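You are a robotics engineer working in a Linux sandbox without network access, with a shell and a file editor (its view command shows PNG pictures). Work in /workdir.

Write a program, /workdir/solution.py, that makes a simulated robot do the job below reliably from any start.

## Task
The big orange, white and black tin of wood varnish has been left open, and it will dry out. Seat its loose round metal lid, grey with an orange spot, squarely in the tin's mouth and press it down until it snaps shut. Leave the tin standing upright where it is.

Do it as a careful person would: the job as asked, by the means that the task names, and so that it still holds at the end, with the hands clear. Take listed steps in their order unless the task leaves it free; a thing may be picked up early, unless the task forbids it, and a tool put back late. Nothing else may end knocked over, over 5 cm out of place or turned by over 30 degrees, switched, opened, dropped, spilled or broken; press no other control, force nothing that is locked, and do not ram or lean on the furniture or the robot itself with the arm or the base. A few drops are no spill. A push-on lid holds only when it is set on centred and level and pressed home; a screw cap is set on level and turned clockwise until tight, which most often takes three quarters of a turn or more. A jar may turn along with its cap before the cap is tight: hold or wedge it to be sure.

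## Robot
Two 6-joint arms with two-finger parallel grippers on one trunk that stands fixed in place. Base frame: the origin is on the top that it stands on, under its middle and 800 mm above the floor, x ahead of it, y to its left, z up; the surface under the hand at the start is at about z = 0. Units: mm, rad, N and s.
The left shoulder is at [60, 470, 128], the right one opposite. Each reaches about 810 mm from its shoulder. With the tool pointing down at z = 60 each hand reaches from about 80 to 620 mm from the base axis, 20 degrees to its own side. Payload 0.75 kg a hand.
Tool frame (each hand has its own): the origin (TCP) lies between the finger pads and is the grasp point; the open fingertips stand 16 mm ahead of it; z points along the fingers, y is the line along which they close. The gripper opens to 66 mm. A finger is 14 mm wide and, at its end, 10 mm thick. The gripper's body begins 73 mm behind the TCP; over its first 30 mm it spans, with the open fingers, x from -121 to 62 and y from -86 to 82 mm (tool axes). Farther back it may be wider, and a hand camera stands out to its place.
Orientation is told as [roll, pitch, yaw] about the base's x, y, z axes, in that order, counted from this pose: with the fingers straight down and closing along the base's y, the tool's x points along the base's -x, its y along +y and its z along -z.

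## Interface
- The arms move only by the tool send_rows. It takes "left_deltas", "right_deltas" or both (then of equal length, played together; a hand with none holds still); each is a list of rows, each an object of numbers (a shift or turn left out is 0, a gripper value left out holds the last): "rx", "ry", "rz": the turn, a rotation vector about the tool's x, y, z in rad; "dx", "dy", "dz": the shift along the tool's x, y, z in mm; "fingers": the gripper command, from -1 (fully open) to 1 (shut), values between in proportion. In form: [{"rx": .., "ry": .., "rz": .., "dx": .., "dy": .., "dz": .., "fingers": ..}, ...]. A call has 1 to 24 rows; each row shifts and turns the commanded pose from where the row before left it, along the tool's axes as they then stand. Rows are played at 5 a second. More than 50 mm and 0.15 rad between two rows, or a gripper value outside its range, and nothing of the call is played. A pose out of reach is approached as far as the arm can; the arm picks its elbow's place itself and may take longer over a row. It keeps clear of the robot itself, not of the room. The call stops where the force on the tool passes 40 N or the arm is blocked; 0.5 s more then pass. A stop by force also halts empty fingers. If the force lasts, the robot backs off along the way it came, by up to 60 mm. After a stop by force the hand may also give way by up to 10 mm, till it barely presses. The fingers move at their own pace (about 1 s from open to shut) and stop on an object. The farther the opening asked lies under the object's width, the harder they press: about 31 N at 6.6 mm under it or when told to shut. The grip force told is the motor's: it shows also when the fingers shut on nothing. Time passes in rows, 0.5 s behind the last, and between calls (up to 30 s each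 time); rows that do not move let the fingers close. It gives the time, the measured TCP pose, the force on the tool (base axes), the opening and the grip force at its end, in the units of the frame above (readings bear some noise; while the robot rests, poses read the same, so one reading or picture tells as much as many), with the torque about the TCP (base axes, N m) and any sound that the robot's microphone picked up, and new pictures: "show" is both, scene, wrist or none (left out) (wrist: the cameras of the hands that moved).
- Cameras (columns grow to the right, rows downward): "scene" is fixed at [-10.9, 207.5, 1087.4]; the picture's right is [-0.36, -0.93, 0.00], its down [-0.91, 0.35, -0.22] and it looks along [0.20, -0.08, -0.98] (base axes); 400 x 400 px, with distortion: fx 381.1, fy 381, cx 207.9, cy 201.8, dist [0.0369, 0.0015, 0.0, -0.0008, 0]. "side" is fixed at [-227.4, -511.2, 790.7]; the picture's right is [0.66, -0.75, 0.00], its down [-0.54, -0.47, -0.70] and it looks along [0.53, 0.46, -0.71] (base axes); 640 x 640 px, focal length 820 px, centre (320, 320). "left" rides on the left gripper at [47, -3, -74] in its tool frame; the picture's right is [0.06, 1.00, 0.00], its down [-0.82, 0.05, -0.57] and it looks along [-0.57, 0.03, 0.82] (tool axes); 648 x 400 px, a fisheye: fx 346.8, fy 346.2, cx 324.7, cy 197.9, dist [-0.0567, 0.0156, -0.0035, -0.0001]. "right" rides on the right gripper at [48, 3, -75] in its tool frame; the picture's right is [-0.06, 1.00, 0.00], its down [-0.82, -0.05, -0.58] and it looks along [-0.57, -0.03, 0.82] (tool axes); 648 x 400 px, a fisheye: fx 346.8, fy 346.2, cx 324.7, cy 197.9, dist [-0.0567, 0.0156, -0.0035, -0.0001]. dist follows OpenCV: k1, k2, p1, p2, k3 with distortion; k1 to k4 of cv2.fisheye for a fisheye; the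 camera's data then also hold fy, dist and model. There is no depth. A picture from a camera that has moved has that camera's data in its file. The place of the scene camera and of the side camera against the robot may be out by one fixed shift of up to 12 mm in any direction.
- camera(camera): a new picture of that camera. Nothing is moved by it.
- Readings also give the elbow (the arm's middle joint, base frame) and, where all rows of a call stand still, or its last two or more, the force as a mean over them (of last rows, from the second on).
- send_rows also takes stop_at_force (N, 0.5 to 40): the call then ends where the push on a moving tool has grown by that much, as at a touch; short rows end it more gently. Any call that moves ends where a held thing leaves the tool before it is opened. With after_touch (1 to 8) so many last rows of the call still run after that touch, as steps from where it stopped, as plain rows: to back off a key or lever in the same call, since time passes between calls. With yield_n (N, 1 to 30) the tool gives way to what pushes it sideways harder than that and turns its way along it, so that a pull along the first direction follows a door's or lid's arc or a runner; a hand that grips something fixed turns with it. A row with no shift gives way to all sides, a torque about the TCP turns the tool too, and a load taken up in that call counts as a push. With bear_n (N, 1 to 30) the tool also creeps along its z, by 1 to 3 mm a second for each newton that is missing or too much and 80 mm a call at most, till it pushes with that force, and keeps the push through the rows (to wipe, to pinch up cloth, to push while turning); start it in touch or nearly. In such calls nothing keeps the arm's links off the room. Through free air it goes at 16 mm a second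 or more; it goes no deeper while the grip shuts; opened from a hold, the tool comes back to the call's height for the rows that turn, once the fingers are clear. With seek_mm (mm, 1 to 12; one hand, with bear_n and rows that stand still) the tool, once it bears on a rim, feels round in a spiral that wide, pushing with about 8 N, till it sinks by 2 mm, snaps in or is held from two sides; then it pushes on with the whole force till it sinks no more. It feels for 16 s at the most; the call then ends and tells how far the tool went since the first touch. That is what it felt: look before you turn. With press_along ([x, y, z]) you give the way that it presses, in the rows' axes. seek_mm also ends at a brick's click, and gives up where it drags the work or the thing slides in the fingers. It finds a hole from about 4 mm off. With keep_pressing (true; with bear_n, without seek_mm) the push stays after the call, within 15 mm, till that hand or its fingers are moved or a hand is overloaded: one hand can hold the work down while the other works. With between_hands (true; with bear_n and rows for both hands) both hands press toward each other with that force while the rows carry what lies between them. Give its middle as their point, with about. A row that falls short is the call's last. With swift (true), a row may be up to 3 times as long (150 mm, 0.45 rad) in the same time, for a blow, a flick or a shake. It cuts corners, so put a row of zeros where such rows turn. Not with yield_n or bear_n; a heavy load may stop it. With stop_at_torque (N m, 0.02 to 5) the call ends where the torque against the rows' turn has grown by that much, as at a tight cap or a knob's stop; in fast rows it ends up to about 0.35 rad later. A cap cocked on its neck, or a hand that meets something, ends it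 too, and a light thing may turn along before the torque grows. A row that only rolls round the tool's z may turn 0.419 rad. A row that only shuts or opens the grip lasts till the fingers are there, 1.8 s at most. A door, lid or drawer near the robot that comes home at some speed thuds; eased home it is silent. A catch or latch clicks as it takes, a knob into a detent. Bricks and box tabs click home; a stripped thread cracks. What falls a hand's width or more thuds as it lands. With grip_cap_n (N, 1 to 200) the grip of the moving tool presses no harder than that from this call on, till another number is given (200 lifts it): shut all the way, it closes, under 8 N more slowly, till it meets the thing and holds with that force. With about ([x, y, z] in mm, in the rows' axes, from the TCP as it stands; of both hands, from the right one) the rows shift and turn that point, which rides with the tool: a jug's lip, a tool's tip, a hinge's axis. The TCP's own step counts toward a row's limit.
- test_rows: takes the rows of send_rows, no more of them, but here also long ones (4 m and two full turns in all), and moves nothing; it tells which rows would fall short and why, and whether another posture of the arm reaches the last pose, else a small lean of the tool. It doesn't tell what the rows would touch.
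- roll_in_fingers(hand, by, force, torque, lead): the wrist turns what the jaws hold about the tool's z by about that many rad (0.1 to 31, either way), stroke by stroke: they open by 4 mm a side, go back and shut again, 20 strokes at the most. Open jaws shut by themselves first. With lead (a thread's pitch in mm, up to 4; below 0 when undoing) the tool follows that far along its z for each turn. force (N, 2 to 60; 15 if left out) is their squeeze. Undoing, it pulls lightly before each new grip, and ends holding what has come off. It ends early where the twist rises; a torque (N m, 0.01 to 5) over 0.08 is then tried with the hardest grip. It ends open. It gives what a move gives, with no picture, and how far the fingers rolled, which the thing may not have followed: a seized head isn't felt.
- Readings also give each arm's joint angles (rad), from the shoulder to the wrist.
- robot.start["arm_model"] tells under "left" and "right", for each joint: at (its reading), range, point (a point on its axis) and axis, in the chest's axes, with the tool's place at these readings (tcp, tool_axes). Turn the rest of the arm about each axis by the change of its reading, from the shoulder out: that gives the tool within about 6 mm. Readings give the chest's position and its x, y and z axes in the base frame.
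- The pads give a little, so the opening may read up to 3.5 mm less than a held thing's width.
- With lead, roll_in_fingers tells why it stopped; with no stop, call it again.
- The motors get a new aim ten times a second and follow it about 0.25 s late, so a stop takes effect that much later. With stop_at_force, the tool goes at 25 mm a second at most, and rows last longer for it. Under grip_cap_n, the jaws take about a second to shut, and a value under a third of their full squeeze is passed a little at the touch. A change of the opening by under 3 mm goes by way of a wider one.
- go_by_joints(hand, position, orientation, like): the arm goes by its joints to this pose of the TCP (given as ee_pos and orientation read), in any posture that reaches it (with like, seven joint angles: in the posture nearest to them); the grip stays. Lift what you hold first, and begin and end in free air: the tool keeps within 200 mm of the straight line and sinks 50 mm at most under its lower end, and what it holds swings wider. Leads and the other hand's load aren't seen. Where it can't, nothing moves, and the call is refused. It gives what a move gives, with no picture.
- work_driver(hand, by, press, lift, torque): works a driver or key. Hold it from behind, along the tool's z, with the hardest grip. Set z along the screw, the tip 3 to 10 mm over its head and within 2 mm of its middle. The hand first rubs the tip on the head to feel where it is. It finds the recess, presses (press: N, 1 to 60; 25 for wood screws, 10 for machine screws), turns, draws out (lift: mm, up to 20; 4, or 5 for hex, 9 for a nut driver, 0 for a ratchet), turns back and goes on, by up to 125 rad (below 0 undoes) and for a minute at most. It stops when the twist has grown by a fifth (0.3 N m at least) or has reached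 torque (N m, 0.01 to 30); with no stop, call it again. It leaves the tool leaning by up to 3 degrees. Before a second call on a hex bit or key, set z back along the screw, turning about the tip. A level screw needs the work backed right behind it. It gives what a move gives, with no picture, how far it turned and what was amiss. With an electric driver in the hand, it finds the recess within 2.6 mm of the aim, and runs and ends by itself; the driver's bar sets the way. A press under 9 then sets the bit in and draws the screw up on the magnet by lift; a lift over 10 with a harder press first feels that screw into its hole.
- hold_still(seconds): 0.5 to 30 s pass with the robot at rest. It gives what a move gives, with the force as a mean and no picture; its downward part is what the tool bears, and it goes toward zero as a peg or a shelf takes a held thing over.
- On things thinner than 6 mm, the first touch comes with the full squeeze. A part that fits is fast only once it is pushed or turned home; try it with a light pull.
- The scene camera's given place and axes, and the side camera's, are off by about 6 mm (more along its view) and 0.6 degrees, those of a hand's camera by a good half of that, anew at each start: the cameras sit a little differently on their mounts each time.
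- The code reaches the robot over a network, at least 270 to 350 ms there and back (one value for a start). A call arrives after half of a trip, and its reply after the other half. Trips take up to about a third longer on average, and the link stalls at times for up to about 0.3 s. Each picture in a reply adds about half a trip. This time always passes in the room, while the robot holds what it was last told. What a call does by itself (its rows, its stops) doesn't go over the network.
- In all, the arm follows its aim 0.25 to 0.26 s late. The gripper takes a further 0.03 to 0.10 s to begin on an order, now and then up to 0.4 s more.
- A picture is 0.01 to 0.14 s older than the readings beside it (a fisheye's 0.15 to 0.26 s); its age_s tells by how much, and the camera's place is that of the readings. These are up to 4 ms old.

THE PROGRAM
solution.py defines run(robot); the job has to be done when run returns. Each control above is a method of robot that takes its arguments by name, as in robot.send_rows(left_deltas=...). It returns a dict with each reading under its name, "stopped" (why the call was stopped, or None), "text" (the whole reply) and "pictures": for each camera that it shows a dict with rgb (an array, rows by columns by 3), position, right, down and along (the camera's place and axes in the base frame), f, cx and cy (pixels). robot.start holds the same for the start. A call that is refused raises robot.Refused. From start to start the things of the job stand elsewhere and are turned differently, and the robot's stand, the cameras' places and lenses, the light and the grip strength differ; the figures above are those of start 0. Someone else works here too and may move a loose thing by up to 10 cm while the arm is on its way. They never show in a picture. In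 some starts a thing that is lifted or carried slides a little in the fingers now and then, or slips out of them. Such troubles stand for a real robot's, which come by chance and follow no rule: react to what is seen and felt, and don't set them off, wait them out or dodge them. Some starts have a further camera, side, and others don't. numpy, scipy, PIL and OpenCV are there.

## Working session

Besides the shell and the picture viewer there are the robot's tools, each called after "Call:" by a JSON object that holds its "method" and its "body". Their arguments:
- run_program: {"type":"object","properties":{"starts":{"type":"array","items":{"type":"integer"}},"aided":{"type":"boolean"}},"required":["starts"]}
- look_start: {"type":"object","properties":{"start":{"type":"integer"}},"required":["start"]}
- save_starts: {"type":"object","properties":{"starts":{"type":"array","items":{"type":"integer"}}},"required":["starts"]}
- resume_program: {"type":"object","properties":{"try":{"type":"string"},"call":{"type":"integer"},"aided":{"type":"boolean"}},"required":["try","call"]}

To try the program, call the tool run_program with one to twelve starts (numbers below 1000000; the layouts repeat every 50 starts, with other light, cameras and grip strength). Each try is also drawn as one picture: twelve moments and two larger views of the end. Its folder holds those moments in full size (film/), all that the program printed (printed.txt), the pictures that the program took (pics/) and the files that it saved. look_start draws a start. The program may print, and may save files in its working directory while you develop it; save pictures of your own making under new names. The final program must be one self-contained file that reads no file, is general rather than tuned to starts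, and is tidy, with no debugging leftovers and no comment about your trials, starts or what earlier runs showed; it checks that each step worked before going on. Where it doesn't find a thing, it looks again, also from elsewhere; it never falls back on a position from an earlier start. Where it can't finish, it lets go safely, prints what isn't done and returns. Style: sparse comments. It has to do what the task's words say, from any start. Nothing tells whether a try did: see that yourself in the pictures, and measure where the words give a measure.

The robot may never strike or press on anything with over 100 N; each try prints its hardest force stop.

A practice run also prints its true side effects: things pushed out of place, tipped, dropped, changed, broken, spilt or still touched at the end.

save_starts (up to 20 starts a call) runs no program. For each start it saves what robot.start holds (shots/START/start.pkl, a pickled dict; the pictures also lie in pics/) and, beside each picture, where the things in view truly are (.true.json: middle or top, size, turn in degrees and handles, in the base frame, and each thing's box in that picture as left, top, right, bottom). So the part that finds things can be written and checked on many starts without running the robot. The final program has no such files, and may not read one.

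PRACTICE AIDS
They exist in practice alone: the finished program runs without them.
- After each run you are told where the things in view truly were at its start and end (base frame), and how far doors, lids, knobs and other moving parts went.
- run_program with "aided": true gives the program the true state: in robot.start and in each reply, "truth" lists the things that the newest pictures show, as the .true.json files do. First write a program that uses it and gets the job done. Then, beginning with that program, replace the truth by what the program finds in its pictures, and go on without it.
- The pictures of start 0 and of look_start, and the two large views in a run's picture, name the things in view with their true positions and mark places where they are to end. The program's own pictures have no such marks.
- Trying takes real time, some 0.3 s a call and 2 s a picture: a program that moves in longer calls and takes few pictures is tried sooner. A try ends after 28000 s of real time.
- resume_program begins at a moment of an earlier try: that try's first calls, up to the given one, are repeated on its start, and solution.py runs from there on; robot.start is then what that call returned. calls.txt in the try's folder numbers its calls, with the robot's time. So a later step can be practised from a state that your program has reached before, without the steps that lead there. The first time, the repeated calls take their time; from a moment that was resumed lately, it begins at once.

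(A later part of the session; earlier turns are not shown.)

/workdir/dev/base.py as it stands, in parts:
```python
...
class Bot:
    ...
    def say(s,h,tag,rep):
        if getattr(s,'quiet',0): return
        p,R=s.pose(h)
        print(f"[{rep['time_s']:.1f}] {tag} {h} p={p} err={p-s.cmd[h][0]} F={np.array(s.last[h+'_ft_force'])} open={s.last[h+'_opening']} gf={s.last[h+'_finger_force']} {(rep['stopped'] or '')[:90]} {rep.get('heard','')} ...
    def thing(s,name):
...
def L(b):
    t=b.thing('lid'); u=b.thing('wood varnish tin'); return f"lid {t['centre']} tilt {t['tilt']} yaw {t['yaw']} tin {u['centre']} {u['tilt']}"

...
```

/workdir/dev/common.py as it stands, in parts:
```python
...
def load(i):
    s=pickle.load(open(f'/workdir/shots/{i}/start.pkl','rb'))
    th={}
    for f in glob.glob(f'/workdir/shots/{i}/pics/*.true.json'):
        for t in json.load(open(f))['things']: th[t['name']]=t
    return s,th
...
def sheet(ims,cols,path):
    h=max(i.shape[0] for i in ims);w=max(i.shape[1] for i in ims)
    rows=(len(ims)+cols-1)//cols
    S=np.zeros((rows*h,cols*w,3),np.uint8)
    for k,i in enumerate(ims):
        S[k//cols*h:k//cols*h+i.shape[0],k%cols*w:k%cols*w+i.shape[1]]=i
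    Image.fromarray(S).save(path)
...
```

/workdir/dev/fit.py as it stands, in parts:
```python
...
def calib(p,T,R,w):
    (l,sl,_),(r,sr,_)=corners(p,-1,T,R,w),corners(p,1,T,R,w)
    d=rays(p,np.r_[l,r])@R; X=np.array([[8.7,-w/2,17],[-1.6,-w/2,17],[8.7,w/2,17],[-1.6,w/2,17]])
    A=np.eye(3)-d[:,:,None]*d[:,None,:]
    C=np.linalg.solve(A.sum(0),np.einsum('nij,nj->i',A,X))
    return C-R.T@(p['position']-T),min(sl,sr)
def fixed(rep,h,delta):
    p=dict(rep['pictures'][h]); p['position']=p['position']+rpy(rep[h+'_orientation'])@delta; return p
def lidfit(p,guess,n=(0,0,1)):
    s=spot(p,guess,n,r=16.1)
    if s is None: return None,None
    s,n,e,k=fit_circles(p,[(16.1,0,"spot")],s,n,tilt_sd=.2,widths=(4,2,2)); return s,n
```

View /workdir/dev/v.png

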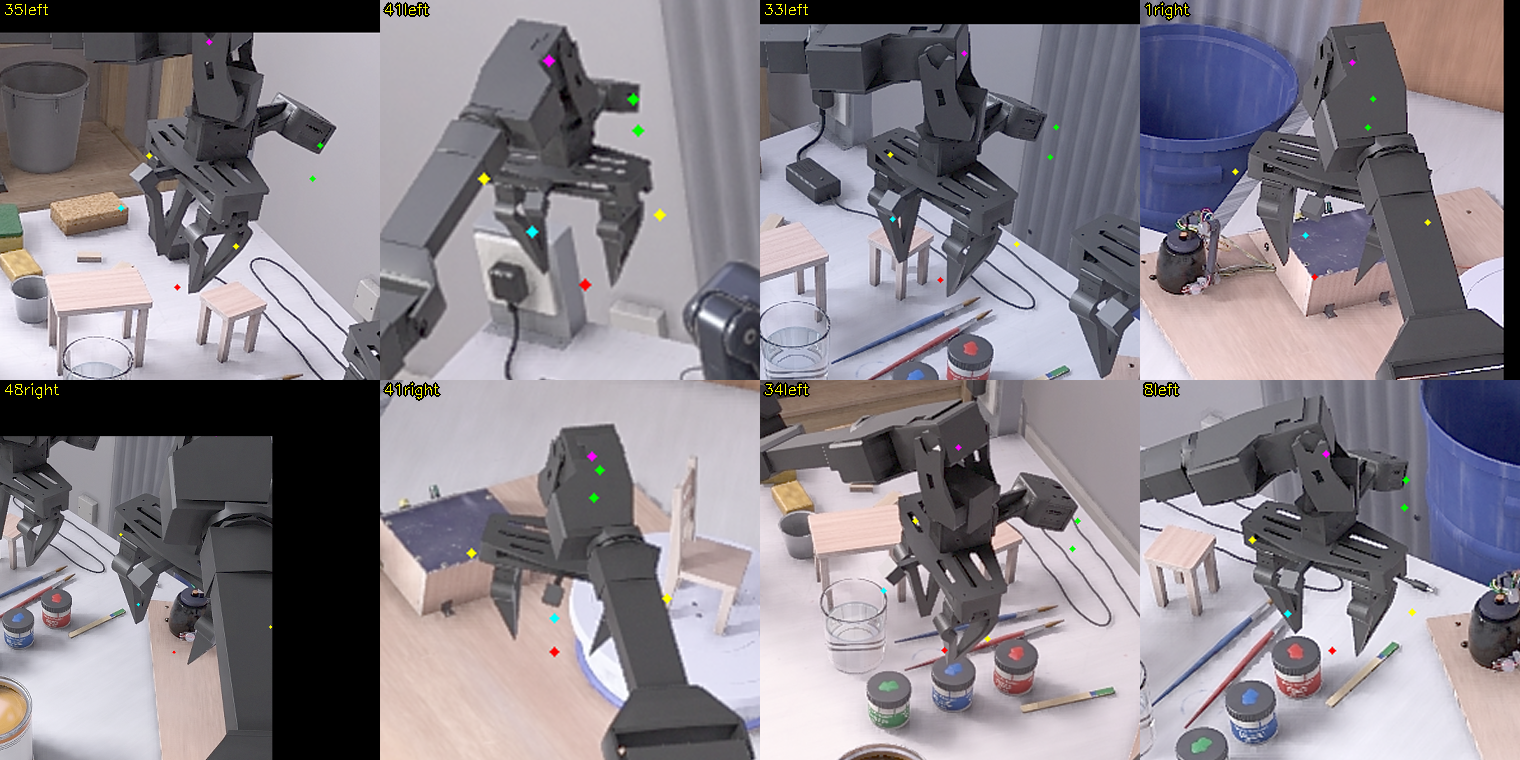

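```bash
mkdir -p /workdir/src; cd /workdir
cat > src/a_geo.py <<'E'
import cv2
import numpy as np
from scipy.optimize import least_squares
from scipy.spatial.transform import Rotation

UP = np.array([0.0, 0.0, 1.0])
TIN_R, TIN_H = 53.0, 117.0
LID_R, LID_T = 52.0, 4.0
SPOT_R = 16.1
TIP_X, TIP_Z = 3.5, 17.0
MAX_OPEN = 66.0


def unit(v):
    v = np.asarray(v, float)
    return v / np.linalg.norm(v)


def flat(v):
    return np.array([v[0], v[1], 0.0])


def heading(angle):
    return np.array([np.cos(angle), np.sin(angle), 0.0])


def turn(vector):
    return Rotation.from_rotvec(vector).as_matrix()


def turn_of(R):
    return Rotation.from_matrix(R).as_rotvec()


def frame(z, x):
    z = unit(z)
    x = unit(np.asarray(x, float) - z * np.dot(x, z))
    return np.column_stack([x, np.cross(z, x), z])


def tipped(direction, degrees):
    """Straight down, swung toward a level direction."""
    a = np.radians(degrees)
    return direction * np.sin(a) - UP * np.cos(a)


E
cat > src/b_arm.py <<'E'
class Arm:
    """One arm: its kinematics, and moves that allow for the lag of its joints."""

    PLAY = np.array([3.5, 17.5, 9.0, 4.0, 5.0, 4.5]) / 1000
    LOW = np.array([-2.9, -1.5, -1.65, -2.95, 0.2, -2.95])
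    HIGH = np.array([2.9, 1.35, 1.25, 2.95, 2.14, 2.95])
    FLANGE = np.array([[0.0, 0, 1], [0, 1, 0], [-1, 0, 0]])

    def __init__(self, robot, side):
        self.robot, self.side, self.reply = robot, side, robot.start
        model = robot.start["arm_model"][side]
        joints = np.array(model["point"])
        self.shoulder = joints[1] + robot.start["chest position"]
        self.upper = np.linalg.norm(joints[3] - joints[1])
        self.fore = np.linalg.norm(joints[5] - joints[3])
        self.hand = np.linalg.norm(model["tcp"] - joints[5])
        self.bias = np.zeros(6)
        self.width = MAX_OPEN
        self.heard = ""
        self.anchor()

    def anchor(self):
        self.sent = self.pose()
        self.aim = self.ik(*self.sent)
        self.slack = np.zeros(6)

    def read(self, name):
        return self.reply[f"{self.side}_{name}"]

    def pose(self):
        R = Rotation.from_euler("xyz", self.read("orientation")).as_matrix()
        return np.array(self.read("ee_pos"), float), R @ np.diag([-1.0, 1, -1])

    def goal(self):
        return self.fk(self.aim)

    def links(self, q):
        swing = turn([0, 0, q[0]])
        elbow = self.shoulder + swing @ turn([0, q[1], 0])[:, 2] * self.upper
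        fore = swing @ turn([0, q[1] + q[2], 0])
        R = fore @ Rotation.from_euler("XYX", q[3:]).as_matrix() @ self.FLANGE
        return elbow, elbow + fore[:, 0] * self.fore, R

    def fk(self, q):
        _, wrist, R = self.links(q)
        return wrist + R[:, 2] * self.hand, R

    def ik(self, p, R):
        a, b = self.upper, self.fore
        w = p - R[:, 2] * self.hand - self.shoulder
        d = np.clip(np.linalg.norm(w), 20, a + b - 0.01)
        q0 = np.arctan2(w[1], w[0])
        q1 = np.arctan2(np.hypot(w[0], w[1]), w[2]) - np.arccos((a * a + d * d - b * b) / (2 * a * d))
        q2 = np.arcsin((a * a + b * b - d * d) / (2 * a * b))
        G = (turn([0, 0, q0]) @ turn([0, q1 + q2, 0])).T @ R @ self.FLANGE.T
        bend = np.arccos(np.clip(G[0, 0], -1, 1))
        return np.array([q0, q1, q2, np.arctan2(G[1, 0], -G[2, 0]), bend, np.arctan2(G[0, 1], G[0, 2])])

    def margin(self, q):
        return min((q - self.LOW).min(), (self.HIGH - q).min())

    def rows_to(self, p, R):
        q = self.ik(p, R)
        self.slack = np.clip(self.slack + (q - self.aim) / 0.002, -1, 1)
        self.aim = q
        p, R = self.fk(q + self.PLAY * self.slack + self.bias)
        p0, R0 = self.sent
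        spin = turn_of(R0.T @ R)
        n = int(max(np.linalg.norm(p - p0) / 49, np.linalg.norm(spin) / 0.148)) + 1
        self.sent = p, R
        rows = []
        for k in range(n):
            step = np.r_[(R0 @ turn(spin * k / n)).T @ (p - p0) / n, spin / n]
            rows.append(dict(zip(("dx", "dy", "dz", "rx", "ry", "rz"), map(float, step))))
        return rows

    def follow(self, poses, width=None, wait=0, touching=False, **options):
        """Plays poses, one a row. Returns False if the call was stopped."""
        rows = [row for p, R in poses for row in self.rows_to(p, R)]
        rows += [{"dx": 0.0} for _ in range(wait)]
        if width is not None:
            self.width = width
            rows[0]["fingers"] = float(1 - 2 * width / MAX_OPEN)
        show = options.pop("show", None)
        self.heard = ""
        while rows:
            part, rows = rows[:24], rows[24:]
            if show and not rows:
                options["show"] = show
            self.reply = self.robot.send_rows(**{f"{self.side}_deltas": part}, **options)
            self.heard += str(self.reply.get("heard") or "")
            if self.reply["stopped"]:
                self.anchor()
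                return False
        if poses and not touching:
            self.bias += 0.7 * np.clip(self.aim - self.ik(*self.pose()), -0.02, 0.02)
        return True

    def line(self, p, R=None, step=30.0, start=None):
        p0, R0 = start or self.goal()
        spin = turn_of(R0.T @ (R0 if R is None else R))
        n = int(max(np.linalg.norm(p - p0) / step, np.linalg.norm(spin) / min(0.12, step / 100))) + 1
        return [(p0 + (p - p0) * k / n, R0 @ turn(spin * k / n)) for k in range(1, n + 1)]

    def move(self, p, R=None, step=30.0, **options):
        return self.follow(self.line(np.asarray(p, float), R, step), **options)

    def shift(self, by, step=30.0, **options):
        return self.move(self.goal()[0] + by, None, step, **options)

    def grip(self, width, **options):
        rows = int(abs(width - self.read("opening")) / 13) + 3
        return self.follow([], width=width, wait=rows, **options)

    def lag(self):
        return self.goal()[0] - self.pose()[0]


E
cat > dev/x.py <<'E'
import pickle
np.set_printoptions(precision=1, suppress=True, linewidth=200)
R0 = np.diag([-1., 1., -1.])
def rpy(o): return Rotation.from_euler('xyz', o).as_matrix() @ R0
rv=turn
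class Spy:
    def __init__(s,r): s.r=r; s.start=r.start; s.Refused=r.Refused; s.log=[r.start]; s.tags={}
    def __getattr__(s,n):
        def f(*a,**k):
            rep=getattr(s.r,n)(*a,**k); s.log.append(rep)
            if rep.get('stopped'): print('STOP',rep['time_s'],rep['stopped'][:120])
            return rep
        return f
    def thing(s,name):
        for rep in s.log[::-1]:
            for t in (rep.get('truth') or []):
                if t['name']==name: return t
    def at(s,name): return np.array(s.thing(name)['centre'])
    def tag(s,t): s.tags[t]=len(s.log)-1
    def dump(s): pickle.dump((s.log,s.tags),open('log.pkl','wb'))
def park(robot):
    L=Arm(robot,'left'); p,R=L.pose()
    if p[1]<400: L.move([p[0],p[1],300]); L.move([330,470,300],rpy([0,0,0]))
E
sed -n '/^def rays/,/^def L(b)/p' dev/base.py | head -n -1 >> dev/x.py
cat > dev/e11.py <<'E'
def run(robot):
    b=robot=Spy(robot); h='right'; park(robot); A=Arm(robot,h); Z=UP; TIN='wood varnish tin'
    delta,q=calib(robot.start['pictures'][h],*A.pose(),66)
    tin=b.at(TIN)
    A.move([tin[0]+100,tin[1]-50,260],rpy([0,0,0]),show='wrist')
    c=b.at('lid')+[0,0,1]
    u=flat(tin-c); D=np.linalg.norm(u); u/=D; v=np.cross(Z,u)
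    w=38; tip=np.array([3.5,-w/2,17]); A0=9
    def RR(al,N=Z):
        uu=unit(u-N*(u@N)); al=np.radians(al); z=uu*np.sin(al)-N*np.cos(al); n=uu*np.cos(al)+N*np.sin(al)
        return frame(z,np.cross(n,z))
    R=RR(A0); a=c-u*64
    A.move(a+Z*130-R@tip,R,width=w)
    A.move(a+Z*35-R@tip,R,wait=2,show='wrist')
    s,N=lidfit(fixed(A.reply,h,delta),c); print(s-c,np.degrees(N[:2]),A.lag())
    R=RR(A0,N); a=s-u*60; a[2]=s[2]-(a-s)[:2]@N[:2]/N[2]-1
    A.move(a+Z*6-R@tip,R,step=10)
    A.move(a-Z*3-R@tip,step=3,touching=True)
    def rep_(tag):
        T,Rm=A.pose(); P=T+Rm@tip; t=b.thing('lid'); tn=b.at(TIN)
        print(tag,'tilt',t['tilt'],'z',t['centre'][2],'tin %.0f'%np.linalg.norm((tn-tin)[:2]),'lag',np.array([u,v,Z])@A.lag(),A.read('finger_force'),A.read('opening'))
    rep_('touch')
    T,Rm=A.pose(); z0=(T+Rm@tip)[2]
    a0=s+u*(D-104-52); a0[2]=z0
    A.move(a0+u*2-Z*2-R@tip,step=4,touching=True,show='wrist'); rep_('pushed')
    T=[0,5,15,30,45,55,62]; AL=[0,0,0,0,8,18,26]; EX=[3,6,8,9,9,9,9]; PRE=[0,0,0,0,1.5,3,4]
    def at(t,al,ex,r):
        t=np.radians(t); Rk=rv(-v*np.radians(al))@R
        return a0+u*(104-r*np.cos(t)+ex)+Z*(r*np.sin(t))-Rk@tip,Rk
    for k in range(0,len(T)-1,2):
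        P=[]
        for x in np.linspace(k,k+2,13)[1:]:
            t,al,ex,pre=[np.interp(x,range(len(T)),y) for y in (T,AL,EX,PRE)]
            p,Rk=at(t,al,ex,104-pre); P.append((p-Z*2*max(0,1-t/3),Rk))
        A.follow(P,touching=True,show='wrist'); rep_(f'arc {T[k+2]}')
        if b.thing('lid')['tilt']<2: return b.dump()
    for r in (94,88,82):
        A.move(*at(62,26,9,r),step=3,touching=True,show='wrist'); rep_(f'in {r}')
    A.move(*at(62,19,9,82),step=3,touching=True)
    w2=4; p,Rk=A.goal(); 
    A.move(p-Rk[:,1]*(w-w2)/2,step=4,width=0,wait=4,touching=True,show='wrist'); rep_('shut')
    A.shift(Z*40-u*30,step=8,show='wrist',wait=2); rep_('lift')
    b.dump()
E
cat > dev/mk.sh <<'E'
#!/bin/bash
cd /workdir/dev; cat "$@" > /workdir/solution.py
E
dev/mk.sh ../src/a_geo.py ../src/b_arm.py x.py fit.py e11.py; python -c "import solution"
```

```text
(no output)
```

Call:
{"method": "run_program", "body": {"starts": [0,3,7,33], "aided": true}}

```text
start 0: the program ran to its end; ended at 18 s after 7 calls; force stops 0; side effects: none; picture: runs/014_start0/film.png
truly, at the start (base frame, mm): wood varnish tin middle [68.0, -165.0, 59.0], turned -134.0 degrees; plywood offcut middle [410.0, 495.0, 5.0], turned -145.0 degrees; model table middle [310.0, 325.0, 51.0], turned 172.0 degrees; plywood offcut middle [385.0, 550.0, 5.0], turned 160.0 degrees; paint mixing cup middle [260.0, 435.0, 23.0], turned 180.0 degrees; beeswax block middle [275.0, 540.0, 11.0], turned -85.0 degrees; battery charger middle [520.0, 550.0, 14.0], turned -90.0 degrees; model stool middle [480.0, 290.0, 38.0], turned -168.0 degrees; sanding block middle [425.0, 660.0, 15.0], turned -176.0 degrees; sponge middle [275.0, 655.0, 16.0]; battery charger cord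 middle [574.0, 642.0, 11.0]; battery charger plug middle [628.0, 665.0, 78.0], turned -90.0 degrees; charging lead middle [603.0, 310.0, 2.0]; blue art brush middle [430.0, 205.0, 5.0], turned -3.0 degrees; rinsing glass middle [265.0, 205.0, 46.0], turned 180.0 degrees; red art brush middle [425.0, 165.0, 5.0], turned 3.0 degrees
truly, at the end (base frame, mm): wood varnish tin middle [68.0, -165.0, 59.0], turned -134.0 degrees; lid middle [171.0, -153.0, 2.0], turned -178.0 degrees; plywood offcut middle [410.0, 495.0, 5.0], turned -145.0 degrees; model table middle [310.0, 325.0, 51.0], turned 172.0 degrees; plywood offcut middle [385.0, 550.0, 5.0], turned 160.0 degrees; paint mixing cup middle [260.0, 435.0, 23.0], turned 180.0 degrees; beeswax block middle [275.0, 540.0, 11.0], turned -85.0 degrees; battery charger middle [520.0, 550.0, 14.0], turned -90.0 degrees; model stool middle [480.0, 290.0, 38.0], turned -168.0 degrees; lid of the green paint middle [270.0, 95.0, 45.0], turned 180.0 degrees; pot of green paint middle [270.0, 95.0, 24.0], turned 180.0 degrees; sanding block middle [425.0, 660.0, 15.0], turned -176.0 degrees; sponge middle [275.0, 655.0, 16.0]; lid of the blue paint middle [350.0, 95.0, 45.0], turned 180.0 degrees; pot of blue paint middle [350.0, 95.0, 24.0], turned 180.0 degrees; battery charger cord middle [574.0, 642.0, 11.0]
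[  8.8 -11.9  -7.6] [-2.6  3.7] [0.1 2.2 0.6]
touch tilt 0 z 2.0 tin 0 lag [-0.7 -0.5 -4.4] 0.1 37.2
pushed tilt 0 z 2.0 tin 0 lag [ 2.3  1.  -1.6] 0.4 38.2
arc 15 tilt 0 z 2.0 tin 0 lag [ 0.4  1.3 -1.1] 0.0 38.0

start 3: the program ran to its end; ended at 18 s after 7 calls; force stops 0; side effects: none; picture: runs/014_start3/film.png
truly, at the start (base frame, mm): wood varnish tin middle [96.0, -159.0, 59.0], turned -33.0 degrees; plywood offcut middle [410.0, 495.0, 5.0], turned -145.0 degrees; model table middle [310.0, 325.0, 51.0], turned 172.0 degrees; plywood offcut middle [385.0, 550.0, 5.0], turned 160.0 degrees; paint mixing cup middle [260.0, 435.0, 23.0], turned 180.0 degrees; beeswax block middle [275.0, 540.0, 11.0], turned -85.0 degrees; battery charger middle [520.0, 550.0, 14.0], turned -90.0 degrees; model stool middle [480.0, 290.0, 38.0], turned -168.0 degrees; sanding block middle [425.0, 660.0, 15.0], turned -176.0 degrees; sponge middle [275.0, 655.0, 16.0]; battery charger plug middle [628.0, 665.0, 78.0], turned -90.0 degrees; charging lead middle [603.0, 310.0, 2.0]; blue art brush middle [430.0, 205.0, 5.0], turned -3.0 degrees; rinsing glass middle [265.0, 205.0, 46.0], turned 180.0 degrees; small wooden chair middle [627.0, -531.0, 165.0], turned 174.0 degrees; red art brush middle [425.0, 165.0, 5.0], turned 3.0 degrees
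truly, at the end (base frame, mm): wood varnish tin middle [95.0, -159.0, 59.0], turned -33.0 degrees; lid middle [199.0, -162.0, 2.0], turned 170.0 degrees; plywood offcut middle [410.0, 495.0, 5.0], turned -145.0 degrees; model table middle [310.0, 325.0, 51.0], turned 172.0 degrees; plywood offcut middle [385.0, 550.0, 5.0], turned 160.0 degrees; paint mixing cup middle [260.0, 435.0, 23.0], turned 180.0 degrees; beeswax block middle [275.0, 540.0, 11.0], turned -85.0 degrees; battery charger middle [520.0, 550.0, 14.0], turned -90.0 degrees; lid of the green paint middle [270.0, 95.0, 45.0], turned 180.0 degrees; model stool middle [480.0, 290.0, 38.0], turned -168.0 degrees; pot of green paint middle [270.0, 95.0, 24.0], turned 180.0 degrees; sanding block middle [425.0, 660.0, 15.0], turned -176.0 degrees; lid of the blue paint middle [350.0, 95.0, 45.0], turned 180.0 degrees; pot of blue paint middle [350.0, 95.0, 24.0], turned 180.0 degrees; sponge middle [275.0, 655.0, 16.0]; lid of the red paint middle [430.0, 95.0, 45.0], turned 180.0 degrees
truly, parts that move: teach arm fore link turns from 0 (shut) to 100 (open) degrees: 0 at the start, 0 to 0 on the way, 0 at the end; teach arm hand turns from 0 (shut) to 110 (open) degrees: 0 at the start, 0 to 0 on the way, 0 at the end
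[-2.2  1.   1.2] [ 2.9 -1.1] [-0.3  2.   1.3]
touch tilt 0 z 2.0 tin 0 lag [ 0.8  0.4 -5.5] 0.0 36.8
pushed tilt 0 z 2.0 tin 0 lag [ 4.  -0.  -1.9] 1.3 38.4
arc 15 tilt 0 z 2.0 tin 1 lag [1.9 0.6 1. ] 0.0 38.0

start 7: the program ran to its end; ended at 16 s after 7 calls; force stops 1, the hardest at 47 N; side effects: none; picture: runs/014_start7/film.png
truly, at the start (base frame, mm): wood varnish tin middle [118.0, -207.0, 59.0], turned -39.0 degrees; sanding block middle [425.0, 510.0, 15.0], turned -176.0 degrees; plywood offcut middle [385.0, 400.0, 5.0], turned 160.0 degrees; sponge middle [275.0, 505.0, 16.0]; plywood offcut middle [410.0, 345.0, 5.0], turned -145.0 degrees; battery charger middle [520.0, 400.0, 14.0], turned -90.0 degrees; beeswax block middle [275.0, 390.0, 11.0], turned -85.0 degrees; battery charger plug middle [628.0, 515.0, 78.0], turned -90.0 degrees; battery charger cord middle [574.0, 492.0, 11.0]; paint mixing cup middle [260.0, 285.0, 23.0], turned -180.0 degrees; model table middle [310.0, 175.0, 51.0], turned 172.0 degrees; lid middle [200.0, -305.0, 2.0], turned 180.0 degrees; teach arm upper link middle [563.0, -242.0, 127.0], turned to -0.0 degrees (shut 0.0, open 60.0); model stool middle [480.0, 140.0, 38.0], turned -168.0 degrees; teach arm fore link middle [554.0, -267.0, 90.0], turned to 0.0 degrees (shut 0.0, open 100.0); lid of the green paint middle [270.0, -55.0, 45.0], turned 180.0 degrees
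truly, at the end (base frame, mm): wood varnish tin middle [118.0, -207.0, 59.0], turned -39.0 degrees; lid middle [184.0, -286.0, 2.0], turned -174.0 degrees; sanding block middle [425.0, 510.0, 15.0], turned -176.0 degrees; plywood offcut middle [385.0, 400.0, 5.0], turned 160.0 degrees; sponge middle [275.0, 505.0, 16.0]; plywood offcut middle [410.0, 345.0, 5.0], turned -145.0 degrees; battery charger middle [520.0, 400.0, 14.0], turned -90.0 degrees; beeswax block middle [275.0, 390.0, 11.0], turned -85.0 degrees; lid of the green paint middle [270.0, -55.0, 45.0], turned 180.0 degrees; pot of green paint middle [270.0, -55.0, 24.0], turned 180.0 degrees; battery charger plug middle [628.0, 515.0, 78.0], turned -90.0 degrees; battery charger cord middle [574.0, 492.0, 11.0]; lid of the blue paint middle [350.0, -55.0, 45.0], turned 180.0 degrees; pot of blue paint middle [350.0, -55.0, 24.0], turned 180.0 degrees; paint mixing cup middle [260.0, 285.0, 23.0], turned -180.0 degrees; model table middle [310.0, 175.0, 51.0], turned 172.0 degrees
truly, parts that move: teach arm upper link turns from 0 (shut) to 60 (open) degrees: -0 at the start, -0 to -0 on the way, -0 at the end; teach arm fore link turns from 0 (shut) to 100 (open) degrees: 0 at the start, 0 to 0 on the way, 0 at the end
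[ 1.   3.6 -5.7] [-0.6 -0.7] [2.  1.4 1.9]
STOP 9.8 stopped in row 4 (right hand): the force on the tool passed its limit at 47 N (the readings are from after the stop); th
touch tilt 0 z 2.0 tin 0 lag [-0. -0.  0.] 0.1 38.7
pushed tilt 0 z 2.0 tin 0 lag [ 6.3  3.2 -2.1] 3.0 38.4
arc 15 tilt 0 z 2.0 tin 0 lag [ 3.   0.8 -0.9] 0.1 36.8

start 33: the program ran to its end; ended at 22 s after 9 calls; force stops 0; side effects: none; picture: runs/014_start33/film.png
truly, at the start (base frame, mm): wood varnish tin middle [164.0, 40.0, 59.0], turned -1.0 degrees; lid of the blue paint middle [350.0, 145.0, 45.0], turned 180.0 degrees; lid of the green paint middle [270.0, 145.0, 45.0], turned 180.0 degrees; lid of the red paint middle [430.0, 145.0, 45.0], turned 180.0 degrees; pot of blue paint middle [350.0, 145.0, 24.0], turned 180.0 degrees; pot of green paint middle [270.0, 145.0, 24.0], turned 180.0 degrees; pot of red paint middle [430.0, 145.0, 24.0], turned 180.0 degrees; rinsing glass middle [265.0, 255.0, 46.0], turned 180.0 degrees; red art brush middle [425.0, 215.0, 5.0], turned 3.0 degrees; stirring stick middle [480.0, 95.0, 2.0], turned -4.0 degrees; blue art brush middle [430.0, 255.0, 5.0], turned -3.0 degrees; teach arm upper link middle [563.0, -42.0, 127.0], turned to -0.0 degrees (shut 0.0, open 60.0); teach arm fore link middle [554.0, -68.0, 90.0], turned to 0.0 degrees (shut 0.0, open 100.0); lid middle [200.0, -105.0, 2.0], turned 180.0 degrees; model table middle [310.0, 375.0, 51.0], turned 172.0 degrees; model stool middle [480.0, 340.0, 38.0], turned -168.0 degrees
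truly, at the end (base frame, mm): wood varnish tin middle [162.0, 45.0, 59.0], turned -2.0 degrees; lid middle [181.0, -58.0, 2.0], turned -173.0 degrees; lid of the green paint middle [270.0, 145.0, 45.0], turned 180.0 degrees; pot of green paint middle [270.0, 145.0, 24.0], turned 180.0 degrees; model table middle [310.0, 375.0, 51.0], turned 172.0 degrees; lid of the blue paint middle [350.0, 145.0, 45.0], turned 180.0 degrees; pot of blue paint middle [350.0, 145.0, 24.0], turned 180.0 degrees; paint mixing cup middle [260.0, 485.0, 23.0], turned 180.0 degrees; plywood offcut middle [410.0, 545.0, 5.0], turned -145.0 degrees; beeswax block middle [275.0, 590.0, 11.0], turned -85.0 degrees; model stool middle [480.0, 340.0, 38.0], turned -168.0 degrees; lid of the red paint middle [430.0, 145.0, 45.0], turned 180.0 degrees; pot of red paint middle [430.0, 145.0, 24.0], turned 180.0 degrees; plywood offcut middle [385.0, 600.0, 5.0], turned 160.0 degrees; stirring stick middle [480.0, 95.0, 2.0], turned -4.0 degrees; red wrist wire middle [540.0, -56.0, 48.0]
truly, parts that move: teach arm upper link turns from 0 (shut) to 60 (open) degrees: -0 at the start, -0 to -0 on the way, -0 at the end; teach arm fore link turns from 0 (shut) to 100 (open) degrees: 0 at the start, 0 to 0 on the way, 0 at the end; teach arm hand turns from 0 (shut) to 110 (open) degrees: 0 at the start, 0 to 0 on the way, 0 at the end; teach arm swivel turns from 0 (shut) to -45 (open) degrees: -0 at the start, -0 to -0 on the way, -0 at the end
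[-0.7  3.1  2.3] [ 2.9 -1.8] [-1.1  1.3  1.4]
touch tilt 0 z 2.0 tin 0 lag [ 0.3 -0.7 -4.3] 1.4 38.7
pushed tilt 0 z 2.0 tin 0 lag [ 4.6  2.6 -2.5] 3.4 38.8
arc 15 tilt 0 z 2.0 tin 5 lag [-1.1  0.1 -1. ] 0.0 37.9
```

```bash
cd /workdir/dev; cat ../runs/014_start7/calls.txt; python - <<'E'
from common import *
np.set_printoptions(precision=2,suppress=True,linewidth=200)
log,_=pickle.load(open('../runs/014_start7/log.pkl','rb'))
for r in log: print(r['time_s'],r['right_ee_pos'],r['right_joint angles'],r['right_ft_force'],r['stopped'])
ims=[r['pictures']['right']['rgb'] for r in log if 'right' in r.get('pictures',{})]
sheet(ims[2:4],2,'v.png')
E
```

```text
1 1.8 s send_rows
2 4.0 s send_rows
3 6.0 s send_rows
4 8.0 s send_rows
5 9.8 s send_rows
6 12.5 s send_rows
7 15.9 s send_rows
0.0 [284.3, -307.8, 347.5] [0.627, -0.194, 0.0, 1.377, 0.0, 1.967, 0.627] [-0.2, 0.4, -0.3] None
1.8 [218.0, -255.9, 258.5] [0.937, -0.298, 0.0, 1.782, -0.003, 1.663, 0.937] [7.6, 9.9, 7.9] None
4.0 [233.1, -339.4, 152.4] [0.501, -0.426, 0.0, 2.253, 0.162, 1.347, -0.229] [-0.6, 0.5, 6.2] None
6.0 [231.4, -340.9, 55.9] [0.501, -0.264, 0.0, 2.478, 0.188, 0.969, -0.307] [2.3, 0.0, 7.9] None
8.0 [231.9, -331.4, 23.0] [0.536, -0.159, 0.0, 2.52, 0.22, 0.81, -0.323] [2.3, -0.8, 7.9] None
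9.8 [231.0, -331.4, 20.3] [0.531, -0.159, 0.0, 2.536, 0.236, 0.785, -0.342] [-3.1, 2.4, 9.6] stopped in row 4 (right hand): the force on the tool passed its limit at 47 N (the readings are from after the stop); the commanded pose is now the measured one
12.5 [216.5, -309.9, 20.3] [0.663, -0.175, 0.0, 2.55, 0.225, 0.742, -0.206] [14.1, -3.5, 6.9] None
15.9 [206.4, -301.6, 48.0] [0.723, -0.255, 0.0, 2.503, 0.195, 0.876, -0.106] [1.5, -0.5, -11.2] None
```

View /workdir/dev/v.png

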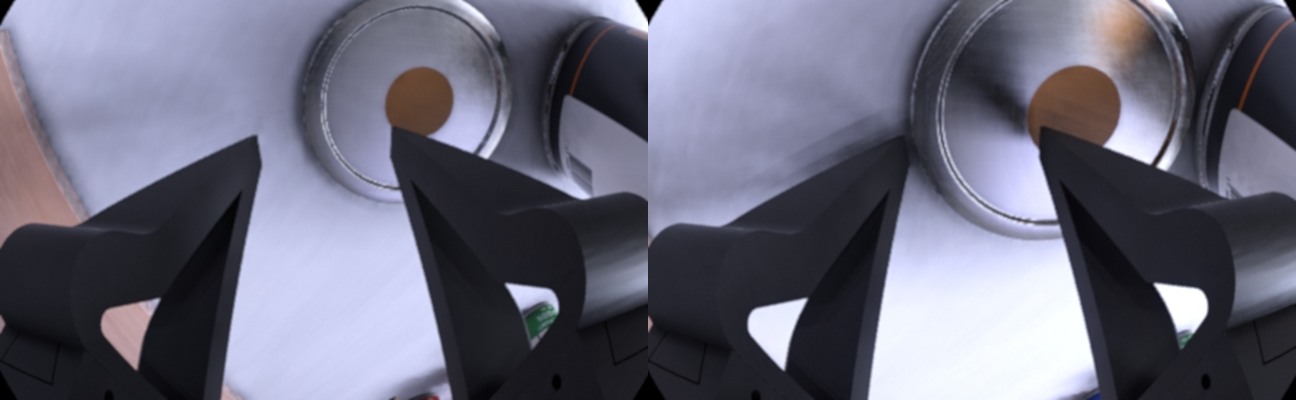

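```bash
cd /workdir/dev; python - <<'E'
from common import *
exec(open('../src/a_geo.py').read()); exec(open('../src/b_arm.py').read())
np.set_printoptions(precision=2,suppress=True,linewidth=200)
class Rb: start=load(3)[0]
A=Arm(Rb,'right')
def jac(q):
    p,R=A.fk(q); J=[]
    for j in range(6):
        d=np.zeros(6); d[j]=1e-5; p2,R2=A.fk(q+d); J.append(np.r_[(p2-p)/1000,turn_of(R2@R.T)]/1e-5)
    return np.array(J).T
for st in (3,12,133):
    o=pickle.load(open(f'../runs/013_start{st}/id.pkl','rb')); X=[];Y=[]
    for b in range(4):
        x=np.array([-np.linalg.inv(jac(r[1]).T)[:3]*(r[0]-r[1]) for r in o[b*24:b*24+24]]); y=np.array([r[3] for r in o[b*24:b*24+24]])
        X.append((x-x.mean(0)).reshape(-1,6)); Y.append((y-y.mean(0)).ravel())
    X=np.vstack(X);Y=np.concatenate(Y); k=np.linalg.lstsq(X,Y,rcond=None)[0]; print(st,k,np.std(X@k-Y))
E
```

```text
3 [ 64.91 118.55 185.47 -15.21  21.29  -9.91] 2.3906020169185305
12 [ 64.88 122.   196.35  -2.01  25.65 -15.76] 2.082435637970655
133 [ 55.57 113.4  154.39  -3.34  -8.44 -19.3 ] 2.3380375956494985
```

```bash
cd /workdir
python - <<'E'
s=open('/workdir/src/b_arm.py').read()
s=s.rstrip()+'''

    def give(self):
        """How far the tool sinks behind its goal for each newton that it presses down with."""
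        elbow, wrist, _ = self.links(self.aim)
        p = self.goal()[0]
        levers = [np.linalg.norm(flat(p - joint)) for joint in (self.shoulder, elbow, wrist)]
        return float(np.square(levers) @ (1 / np.array([265e3, 227e3, 37e3])))

    def touch_down(self, reach, force=5.0):
        """Sinks in short steps until the tool rests on something. Returns whether it does."""
        before = self.lag()[2]
        for _ in range(int(reach / 2.5)):
            self.shift(-UP * 2.5, touching=True)
            if self.reply["stopped"] or before - self.lag()[2] > 2.5:
                p, R = self.goal()
                p[2] = self.pose()[0][2] - force * self.give()
                self.aim = self.ik(p, R)
                return True
        return False


'''
open('/workdir/src/b_arm.py','w').write(s)
s=open('/workdir/dev/e11.py').read()
a=s.index("    A.move(a+Z*6-R@tip"); b=s.index("    def rep_")
s=s[:a]+"    A.move(a+Z*8-R@tip,R,step=10)\n    A.touch_down(20)\n"+s[b:]
a=s.index("    a0=s+u*"); b=s.index("    def at(")
s=s[:a]+'''    a0=s+u*(D-104-52); a0[2]=z0; dep=-A.lag()[2]
    for k in range(4):
        left=(a0-A.pose()[0]-A.pose()[1]@tip)@u+3
        if left<1: break
        A.shift(u*left,step=4,touching=True)
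    A.follow([],wait=1,show='wrist'); rep_('pushed')
    e0=(A.goal()[0]+R@tip-a0)@u
    T=[0,5,15,30,45,55,62]; AL=[0,0,0,0,8,18,26]; EX=e0+np.array([0,3,4,5,5,5,5]); PRE=[0,0,0,0,1.5,3,4]
'''+s[b:]
s=s.replace("p-Z*2*max","p-Z*dep*max").replace("at(62,26,9,r)","at(62,26,EX[-1]-3,r)").replace("at(62,19,9,82)","at(62,19,EX[-1]-3,82)")
open('/workdir/dev/e11.py','w').write(s)
E
dev/mk.sh ../src/a_geo.py ../src/b_arm.py x.py fit.py e11.py; python -c "import solution"
```

```text
(no output)
```

Call:
{"method": "run_program", "body": {"starts": [0,7,33], "aided": true}}

```text
start 0: the program ran to its end; ended at 24 s after 13 calls; force stops 0; side effects: none; picture: runs/015_start0/film.png
truly, at the start (base frame, mm): wood varnish tin middle [68.0, -165.0, 59.0], turned -134.0 degrees; plywood offcut middle [410.0, 495.0, 5.0], turned -145.0 degrees; model table middle [310.0, 325.0, 51.0], turned 172.0 degrees; plywood offcut middle [385.0, 550.0, 5.0], turned 160.0 degrees; paint mixing cup middle [260.0, 435.0, 23.0], turned 180.0 degrees; beeswax block middle [275.0, 540.0, 11.0], turned -85.0 degrees; battery charger middle [520.0, 550.0, 14.0], turned -90.0 degrees; model stool middle [480.0, 290.0, 38.0], turned -168.0 degrees; sanding block middle [425.0, 660.0, 15.0], turned -176.0 degrees; sponge middle [275.0, 655.0, 16.0]; battery charger cord middle [574.0, 642.0, 11.0]; battery charger plug middle [628.0, 665.0, 78.0], turned -90.0 degrees; charging lead middle [603.0, 310.0, 2.0]; blue art brush middle [430.0, 205.0, 5.0], turned -3.0 degrees; rinsing glass middle [265.0, 205.0, 46.0], turned 180.0 degrees; red art brush middle [425.0, 165.0, 5.0], turned 3.0 degrees
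truly, at the end (base frame, mm): wood varnish tin middle [63.0, -165.0, 59.0], turned -134.0 degrees; lid middle [167.0, -153.0, 2.0], turned -178.0 degrees; plywood offcut middle [410.0, 495.0, 5.0], turned -145.0 degrees; model table middle [310.0, 325.0, 51.0], turned 172.0 degrees; plywood offcut middle [385.0, 550.0, 5.0], turned 160.0 degrees; paint mixing cup middle [260.0, 435.0, 23.0], turned 180.0 degrees; beeswax block middle [275.0, 540.0, 11.0], turned -85.0 degrees; battery charger middle [520.0, 550.0, 14.0], turned -90.0 degrees; model stool middle [480.0, 290.0, 38.0], turned -168.0 degrees; lid of the green paint middle [270.0, 95.0, 45.0], turned 180.0 degrees; pot of green paint middle [270.0, 95.0, 24.0], turned 180.0 degrees; sanding block middle [425.0, 660.0, 15.0], turned -176.0 degrees; sponge middle [275.0, 655.0, 16.0]; lid of the blue paint middle [350.0, 95.0, 45.0], turned 180.0 degrees; pot of blue paint middle [350.0, 95.0, 24.0], turned 180.0 degrees; battery charger cord middle [574.0, 642.0, 11.0]
[  8.6 -12.   -7.4] [-2.6  3.7] [0.1 2.3 1. ]
touch tilt 0 z 2.0 tin 0 lag [-0.3  0.9 -3.6] 0.1 37.7
pushed tilt 0 z 2.0 tin 0 lag [ 5.   1.4 -3.3] 2.2 38.7
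arc 15 tilt 0 z 2.0 tin 5 lag [ 1.3  2.4 -1.7] 0.1 38.1

start 7: the program ran to its end; ended at 42 s after 20 calls; force stops 4, the hardest at 45 N; side effects: none; picture: runs/015_start7/film.png
truly, at the start (base frame, mm): wood varnish tin middle [118.0, -207.0, 59.0], turned -39.0 degrees; sanding block middle [425.0, 510.0, 15.0], turned -176.0 degrees; plywood offcut middle [385.0, 400.0, 5.0], turned 160.0 degrees; sponge middle [275.0, 505.0, 16.0]; plywood offcut middle [410.0, 345.0, 5.0], turned -145.0 degrees; battery charger middle [520.0, 400.0, 14.0], turned -90.0 degrees; beeswax block middle [275.0, 390.0, 11.0], turned -85.0 degrees; battery charger plug middle [628.0, 515.0, 78.0], turned -90.0 degrees; battery charger cord middle [574.0, 492.0, 11.0]; paint mixing cup middle [260.0, 285.0, 23.0], turned -180.0 degrees; model table middle [310.0, 175.0, 51.0], turned 172.0 degrees; lid middle [200.0, -305.0, 2.0], turned 180.0 degrees; teach arm upper link middle [563.0, -242.0, 127.0], turned to -0.0 degrees (shut 0.0, open 60.0); model stool middle [480.0, 140.0, 38.0], turned -168.0 degrees; teach arm fore link middle [554.0, -267.0, 90.0], turned to 0.0 degrees (shut 0.0, open 100.0); lid of the green paint middle [270.0, -55.0, 45.0], turned 180.0 degrees
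truly, at the end (base frame, mm): wood varnish tin middle [106.0, -194.0, 59.0], turned -39.0 degrees; lid middle [172.0, -280.0, 2.0], turned -177.0 degrees; sanding block middle [425.0, 510.0, 15.0], turned -176.0 degrees; plywood offcut middle [385.0, 400.0, 5.0], turned 160.0 degrees; sponge middle [275.0, 505.0, 16.0]; plywood offcut middle [410.0, 345.0, 5.0], turned -145.0 degrees; battery charger middle [520.0, 400.0, 14.0], turned -90.0 degrees; beeswax block middle [275.0, 390.0, 11.0], turned -85.0 degrees; battery charger plug middle [628.0, 515.0, 78.0], turned -90.0 degrees; battery charger cord middle [574.0, 492.0, 11.0]; lid of the green paint middle [270.0, -55.0, 45.0], turned 180.0 degrees; pot of green paint middle [270.0, -55.0, 24.0], turned 180.0 degrees; lid of the blue paint middle [350.0, -55.0, 45.0], turned 180.0 degrees; paint mixing cup middle [260.0, 285.0, 23.0], turned -180.0 degrees; pot of blue paint middle [350.0, -55.0, 24.0], turned 180.0 degrees; model table middle [310.0, 175.0, 51.0], turned 172.0 degrees
truly, parts that move: teach arm upper link turns from 0 (shut) to 60 (open) degrees: -0 at the start, -0 to -0 on the way, -0 at the end; teach arm fore link turns from 0 (shut) to 100 (open) degrees: 0 at the start, 0 to 0 on the way, 0 at the end
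[ 1.   3.6 -5.7] [-0.6 -0.7] [2.  1.4 1.9]
STOP 12.4 stopped in row 1 (right hand): the force on the tool passed its limit at 42 N (the readings are from after the stop); th
touch tilt 0 z 2.0 tin 0 lag [-0. -0. -2.] 0.0 39.6
pushed tilt 0 z 2.0 tin 3 lag [ 5.1  2.4 -1.8] 2.5 37.7
arc 15 tilt 16 z 16.0 tin 7 lag [ 4.3  1.3 -1.5] 1.5 37.3
arc 45 tilt 46 z 38.0 tin 8 lag [ 4.8  2.8 -1.4] 1.7 37.0
arc 62 tilt 63 z 47.0 tin 9 lag [ 5.   3.8 -2.4] 0.0 36.1
in 94 tilt 62 z 46.0 tin 11 lag [ 5.9  6.3 -6.5] 0.1 36.1
STOP 30.6 stopped in row 2 (right hand): the force on the tool passed its limit at 40 N (the readings are from after the stop); th
in 88 tilt 59 z 45.0 tin 13 lag [0. 0. 0.] 0.0 36.1
STOP 33.2 stopped in row 8 (right hand): the force on the tool passed its limit at 40 N (the readings are from after the stop); th
in 82 tilt 59 z 46.0 tin 15 lag [ 0.  0. -0.] 0.1 36.1
STOP 36.2 stopped in row 9 (right hand): the force on the tool passed its limit at 45 N (the readings are from after the stop); th
shut tilt 56 z 44.0 tin 18 lag [-0.   2.2 -0.4] 19.5 0.2
lift tilt 0 z 2.0 tin 18 lag [ 0.3  0.8 -0.9] 18.7 0.2

start 33: the program ran to its end; ended at 33 s after 17 calls; force stops 0; side effects: none; picture: runs/015_start33/film.png
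truly, at the start (base frame, mm): wood varnish tin middle [164.0, 40.0, 59.0], turned -1.0 degrees; lid of the blue paint middle [350.0, 145.0, 45.0], turned 180.0 degrees; lid of the green paint middle [270.0, 145.0, 45.0], turned 180.0 degrees; lid of the red paint middle [430.0, 145.0, 45.0], turned 180.0 degrees; pot of blue paint middle [350.0, 145.0, 24.0], turned 180.0 degrees; pot of green paint middle [270.0, 145.0, 24.0], turned 180.0 degrees; pot of red paint middle [430.0, 145.0, 24.0], turned 180.0 degrees; rinsing glass middle [265.0, 255.0, 46.0], turned 180.0 degrees; red art brush middle [425.0, 215.0, 5.0], turned 3.0 degrees; stirring stick middle [480.0, 95.0, 2.0], turned -4.0 degrees; blue art brush middle [430.0, 255.0, 5.0], turned -3.0 degrees; teach arm upper link middle [563.0, -42.0, 127.0], turned to -0.0 degrees (shut 0.0, open 60.0); teach arm fore link middle [554.0, -68.0, 90.0], turned to 0.0 degrees (shut 0.0, open 100.0); lid middle [200.0, -105.0, 2.0], turned 180.0 degrees; model table middle [310.0, 375.0, 51.0], turned 172.0 degrees; model stool middle [480.0, 340.0, 38.0], turned -168.0 degrees
truly, at the end (base frame, mm): wood varnish tin middle [159.0, 55.0, 59.0], turned -6.0 degrees; lid middle [174.0, -49.0, 2.0], turned -170.0 degrees; lid of the green paint middle [270.0, 145.0, 45.0], turned 180.0 degrees; pot of green paint middle [270.0, 145.0, 24.0], turned 180.0 degrees; model table middle [310.0, 375.0, 51.0], turned 172.0 degrees; lid of the blue paint middle [350.0, 145.0, 45.0], turned 180.0 degrees; pot of blue paint middle [350.0, 145.0, 24.0], turned 180.0 degrees; paint mixing cup middle [260.0, 485.0, 23.0], turned 180.0 degrees; lid of the red paint middle [430.0, 145.0, 45.0], turned 180.0 degrees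; plywood offcut middle [410.0, 545.0, 5.0], turned -145.0 degrees; pot of red paint middle [430.0, 145.0, 24.0], turned 180.0 degrees; beeswax block middle [275.0, 590.0, 11.0], turned -85.0 degrees; rinsing glass middle [265.0, 255.0, 46.0], turned 180.0 degrees; model stool middle [480.0, 340.0, 38.0], turned -168.0 degrees; plywood offcut middle [385.0, 600.0, 5.0], turned 160.0 degrees; stirring stick middle [480.0, 95.0, 2.0], turned -4.0 degrees
truly, parts that move: teach arm upper link turns from 0 (shut) to 60 (open) degrees: -0 at the start, -0 to -0 on the way, -0 at the end; teach arm fore link turns from 0 (shut) to 100 (open) degrees: 0 at the start, 0 to 0 on the way, 0 at the end; teach arm hand turns from 0 (shut) to 110 (open) degrees: 0 at the start, 0 to 0 on the way, 0 at the end; teach arm swivel turns from 0 (shut) to -45 (open) degrees: -0 at the start, -0 to -0 on the way, -0 at the end
[-1.   2.7  1.8] [ 3.1 -1.8] [-1.   1.2  1.8]
touch tilt 0 z 2.0 tin 0 lag [-0.1 -0.3 -4. ] 1.2 38.3
pushed tilt 0 z 2.0 tin 0 lag [11.1  5.6 -3.6] 8.9 40.8
arc 15 tilt 14 z 15.0 tin 16 lag [1.2 1.1 1.2] 1.6 38.3
arc 45 tilt 0 z 2.0 tin 16 lag [ 0.1 -1.7  2.6] 0.2 37.8
```

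```bash
cd /workdir
python - <<'E'
s=open('/workdir/src/b_arm.py').read()
s=s.replace("(q - self.aim) / 0.002","(q - self.aim) / 0.0005")
a=s.index("    def touch_down")
s=s[:a]+'''    def touch_down(self, reach):
        """Sinks in short steps until the tool rests on something, and makes that its goal."""
        before, enough = self.lag()[2], np.clip(3.5 * self.give(), 1.2, 2.6)
        for _ in range(int(reach / (0.8 * enough))):
            self.shift(-UP * 0.8 * enough, touching=True)
            if self.reply["stopped"] or before - self.lag()[2] > enough:
                self.aim = self.ik(self.pose()[0], self.goal()[1])
                return True
        return False


'''
open('/workdir/src/b_arm.py','w').write(s)
E
cat > dev/e12.py <<'E'
def run(robot):
    b=robot=Spy(robot); h='right'; park(robot); A=Arm(robot,h); Z=UP; TIN='wood varnish tin'
    delta,q=calib(robot.start['pictures'][h],*A.pose(),66)
    tin=b.at(TIN)
    A.move([tin[0]+100,tin[1]-50,260],rpy([0,0,0]),show='wrist')
    c=b.at('lid')+[0,0,1]
    u=flat(tin-c); D=np.linalg.norm(u); u/=D; v=np.cross(Z,u)
    w=38; tip=np.array([3.5,w/2+8.3,17]); A0=-4
    def RR(al,N=Z):
        uu=unit(u-N*(u@N)); al=np.radians(al); z=uu*np.sin(al)-N*np.cos(al); n=uu*np.cos(al)+N*np.sin(al)
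        return frame(z,np.cross(n,z))
    R=RR(A0); a=c-u*64
    A.move(a+Z*130-R@tip,R,width=w)
    A.move(a+Z*35-R@tip,R,wait=2,show='wrist')
    s,N=lidfit(fixed(A.reply,h,delta),c); print(s-c,np.degrees(N[:2]),A.lag())
    R=RR(A0,N); a=s-u*62; a[2]=s[2]-(a-s)[:2]@N[:2]/N[2]-1
    A.move(a+Z*5-R@tip,R,step=10)
    A.touch_down(20)
    def TP(): T,Rm=A.pose(); return T+Rm@tip
    def rep_(tag):
        t=b.thing('lid'); tn=b.at(TIN); b.tag(tag)
        print(tag,'tilt',t['tilt'],'z',t['centre'][2],'tin %.0f'%np.linalg.norm((tn-tin)[:2]),'lag',np.array([u,v,Z])@A.lag(),A.read('finger_force'),A.read('opening'))
    a0=s+u*(D-104-52-1.5); a0[2]=TP()[2]
    A.move(a0+u*7-R@tip,step=4,touching=True,show='wrist'); rep_('pushed')
    def at(t,al,foot,r,tp=tip):
        t=np.radians(t); Rk=rv(-v*np.radians(al-A0))@R
        return foot-u*r*np.cos(t)+Z*r*np.sin(t)-Rk@tp,Rk
    T=[0,2,15,30,45,60]; AL=[-4,-4,-4,-4,5,25]; EX=[7,9,14,18,19,19]; PRE=[0,0,0,0,1,2]
    for k0,k1,n in ((0,3,12),(3,5,12)):
        P=[]
        for x in np.linspace(k0,k1,n+1)[1:]:
            t,al,ex,pre=[np.interp(x,range(len(T)),y) for y in (T,AL,EX,PRE)]
            P.append(at(t,al,a0+u*(104+ex),104-pre))
        A.follow(P,touching=True,show='wrist'); rep_(f'arc {T[k1]}')
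        if b.thing('lid')['tilt']<2: return b.dump()
        if k0==0: p=TP(); foot=a0+u*((p-a0)@u+np.sqrt(104**2-(p-a0)[2]**2)); print('foot',(foot-a0)@u-104)
    foot=foot+u*1.5
    r=np.linalg.norm(TP()-foot); print('r %.1f'%r)
    A.follow([at(t,al,foot,r-2.5) for t,al in zip(np.linspace(60,82,9)[1:],np.linspace(25,46,9)[1:])],touching=True,show='wrist'); rep_('top')
    print('r %.1f'%np.linalg.norm(TP()-foot))
    mid=np.array([3.5,0,17]); p,Rk=A.goal(); m=p+Rk@mid-foot; tm=np.degrees(np.arctan2(m[2],-m@u))
    A.move(*at(tm,48,foot,r-1,mid),step=4,touching=True,wait=2,show='wrist'); rep_('let go')
    low=np.array([3.5,-w/2,17])
    A.move(*at(48,44,foot,r-22,low),step=5,touching=True,show='wrist'); rep_('in')
    A.move(*at(48,42,foot,r-22,mid),step=5,width=0,wait=4,touching=True,show='wrist'); rep_('shut')
    A.shift(Z*40-u*30,step=8,show='wrist',wait=2); rep_('lift')
    b.dump()
E
dev/mk.sh ../src/a_geo.py ../src/b_arm.py x.py fit.py e12.py; python -c "import solution"
```

```text
(no output)
```

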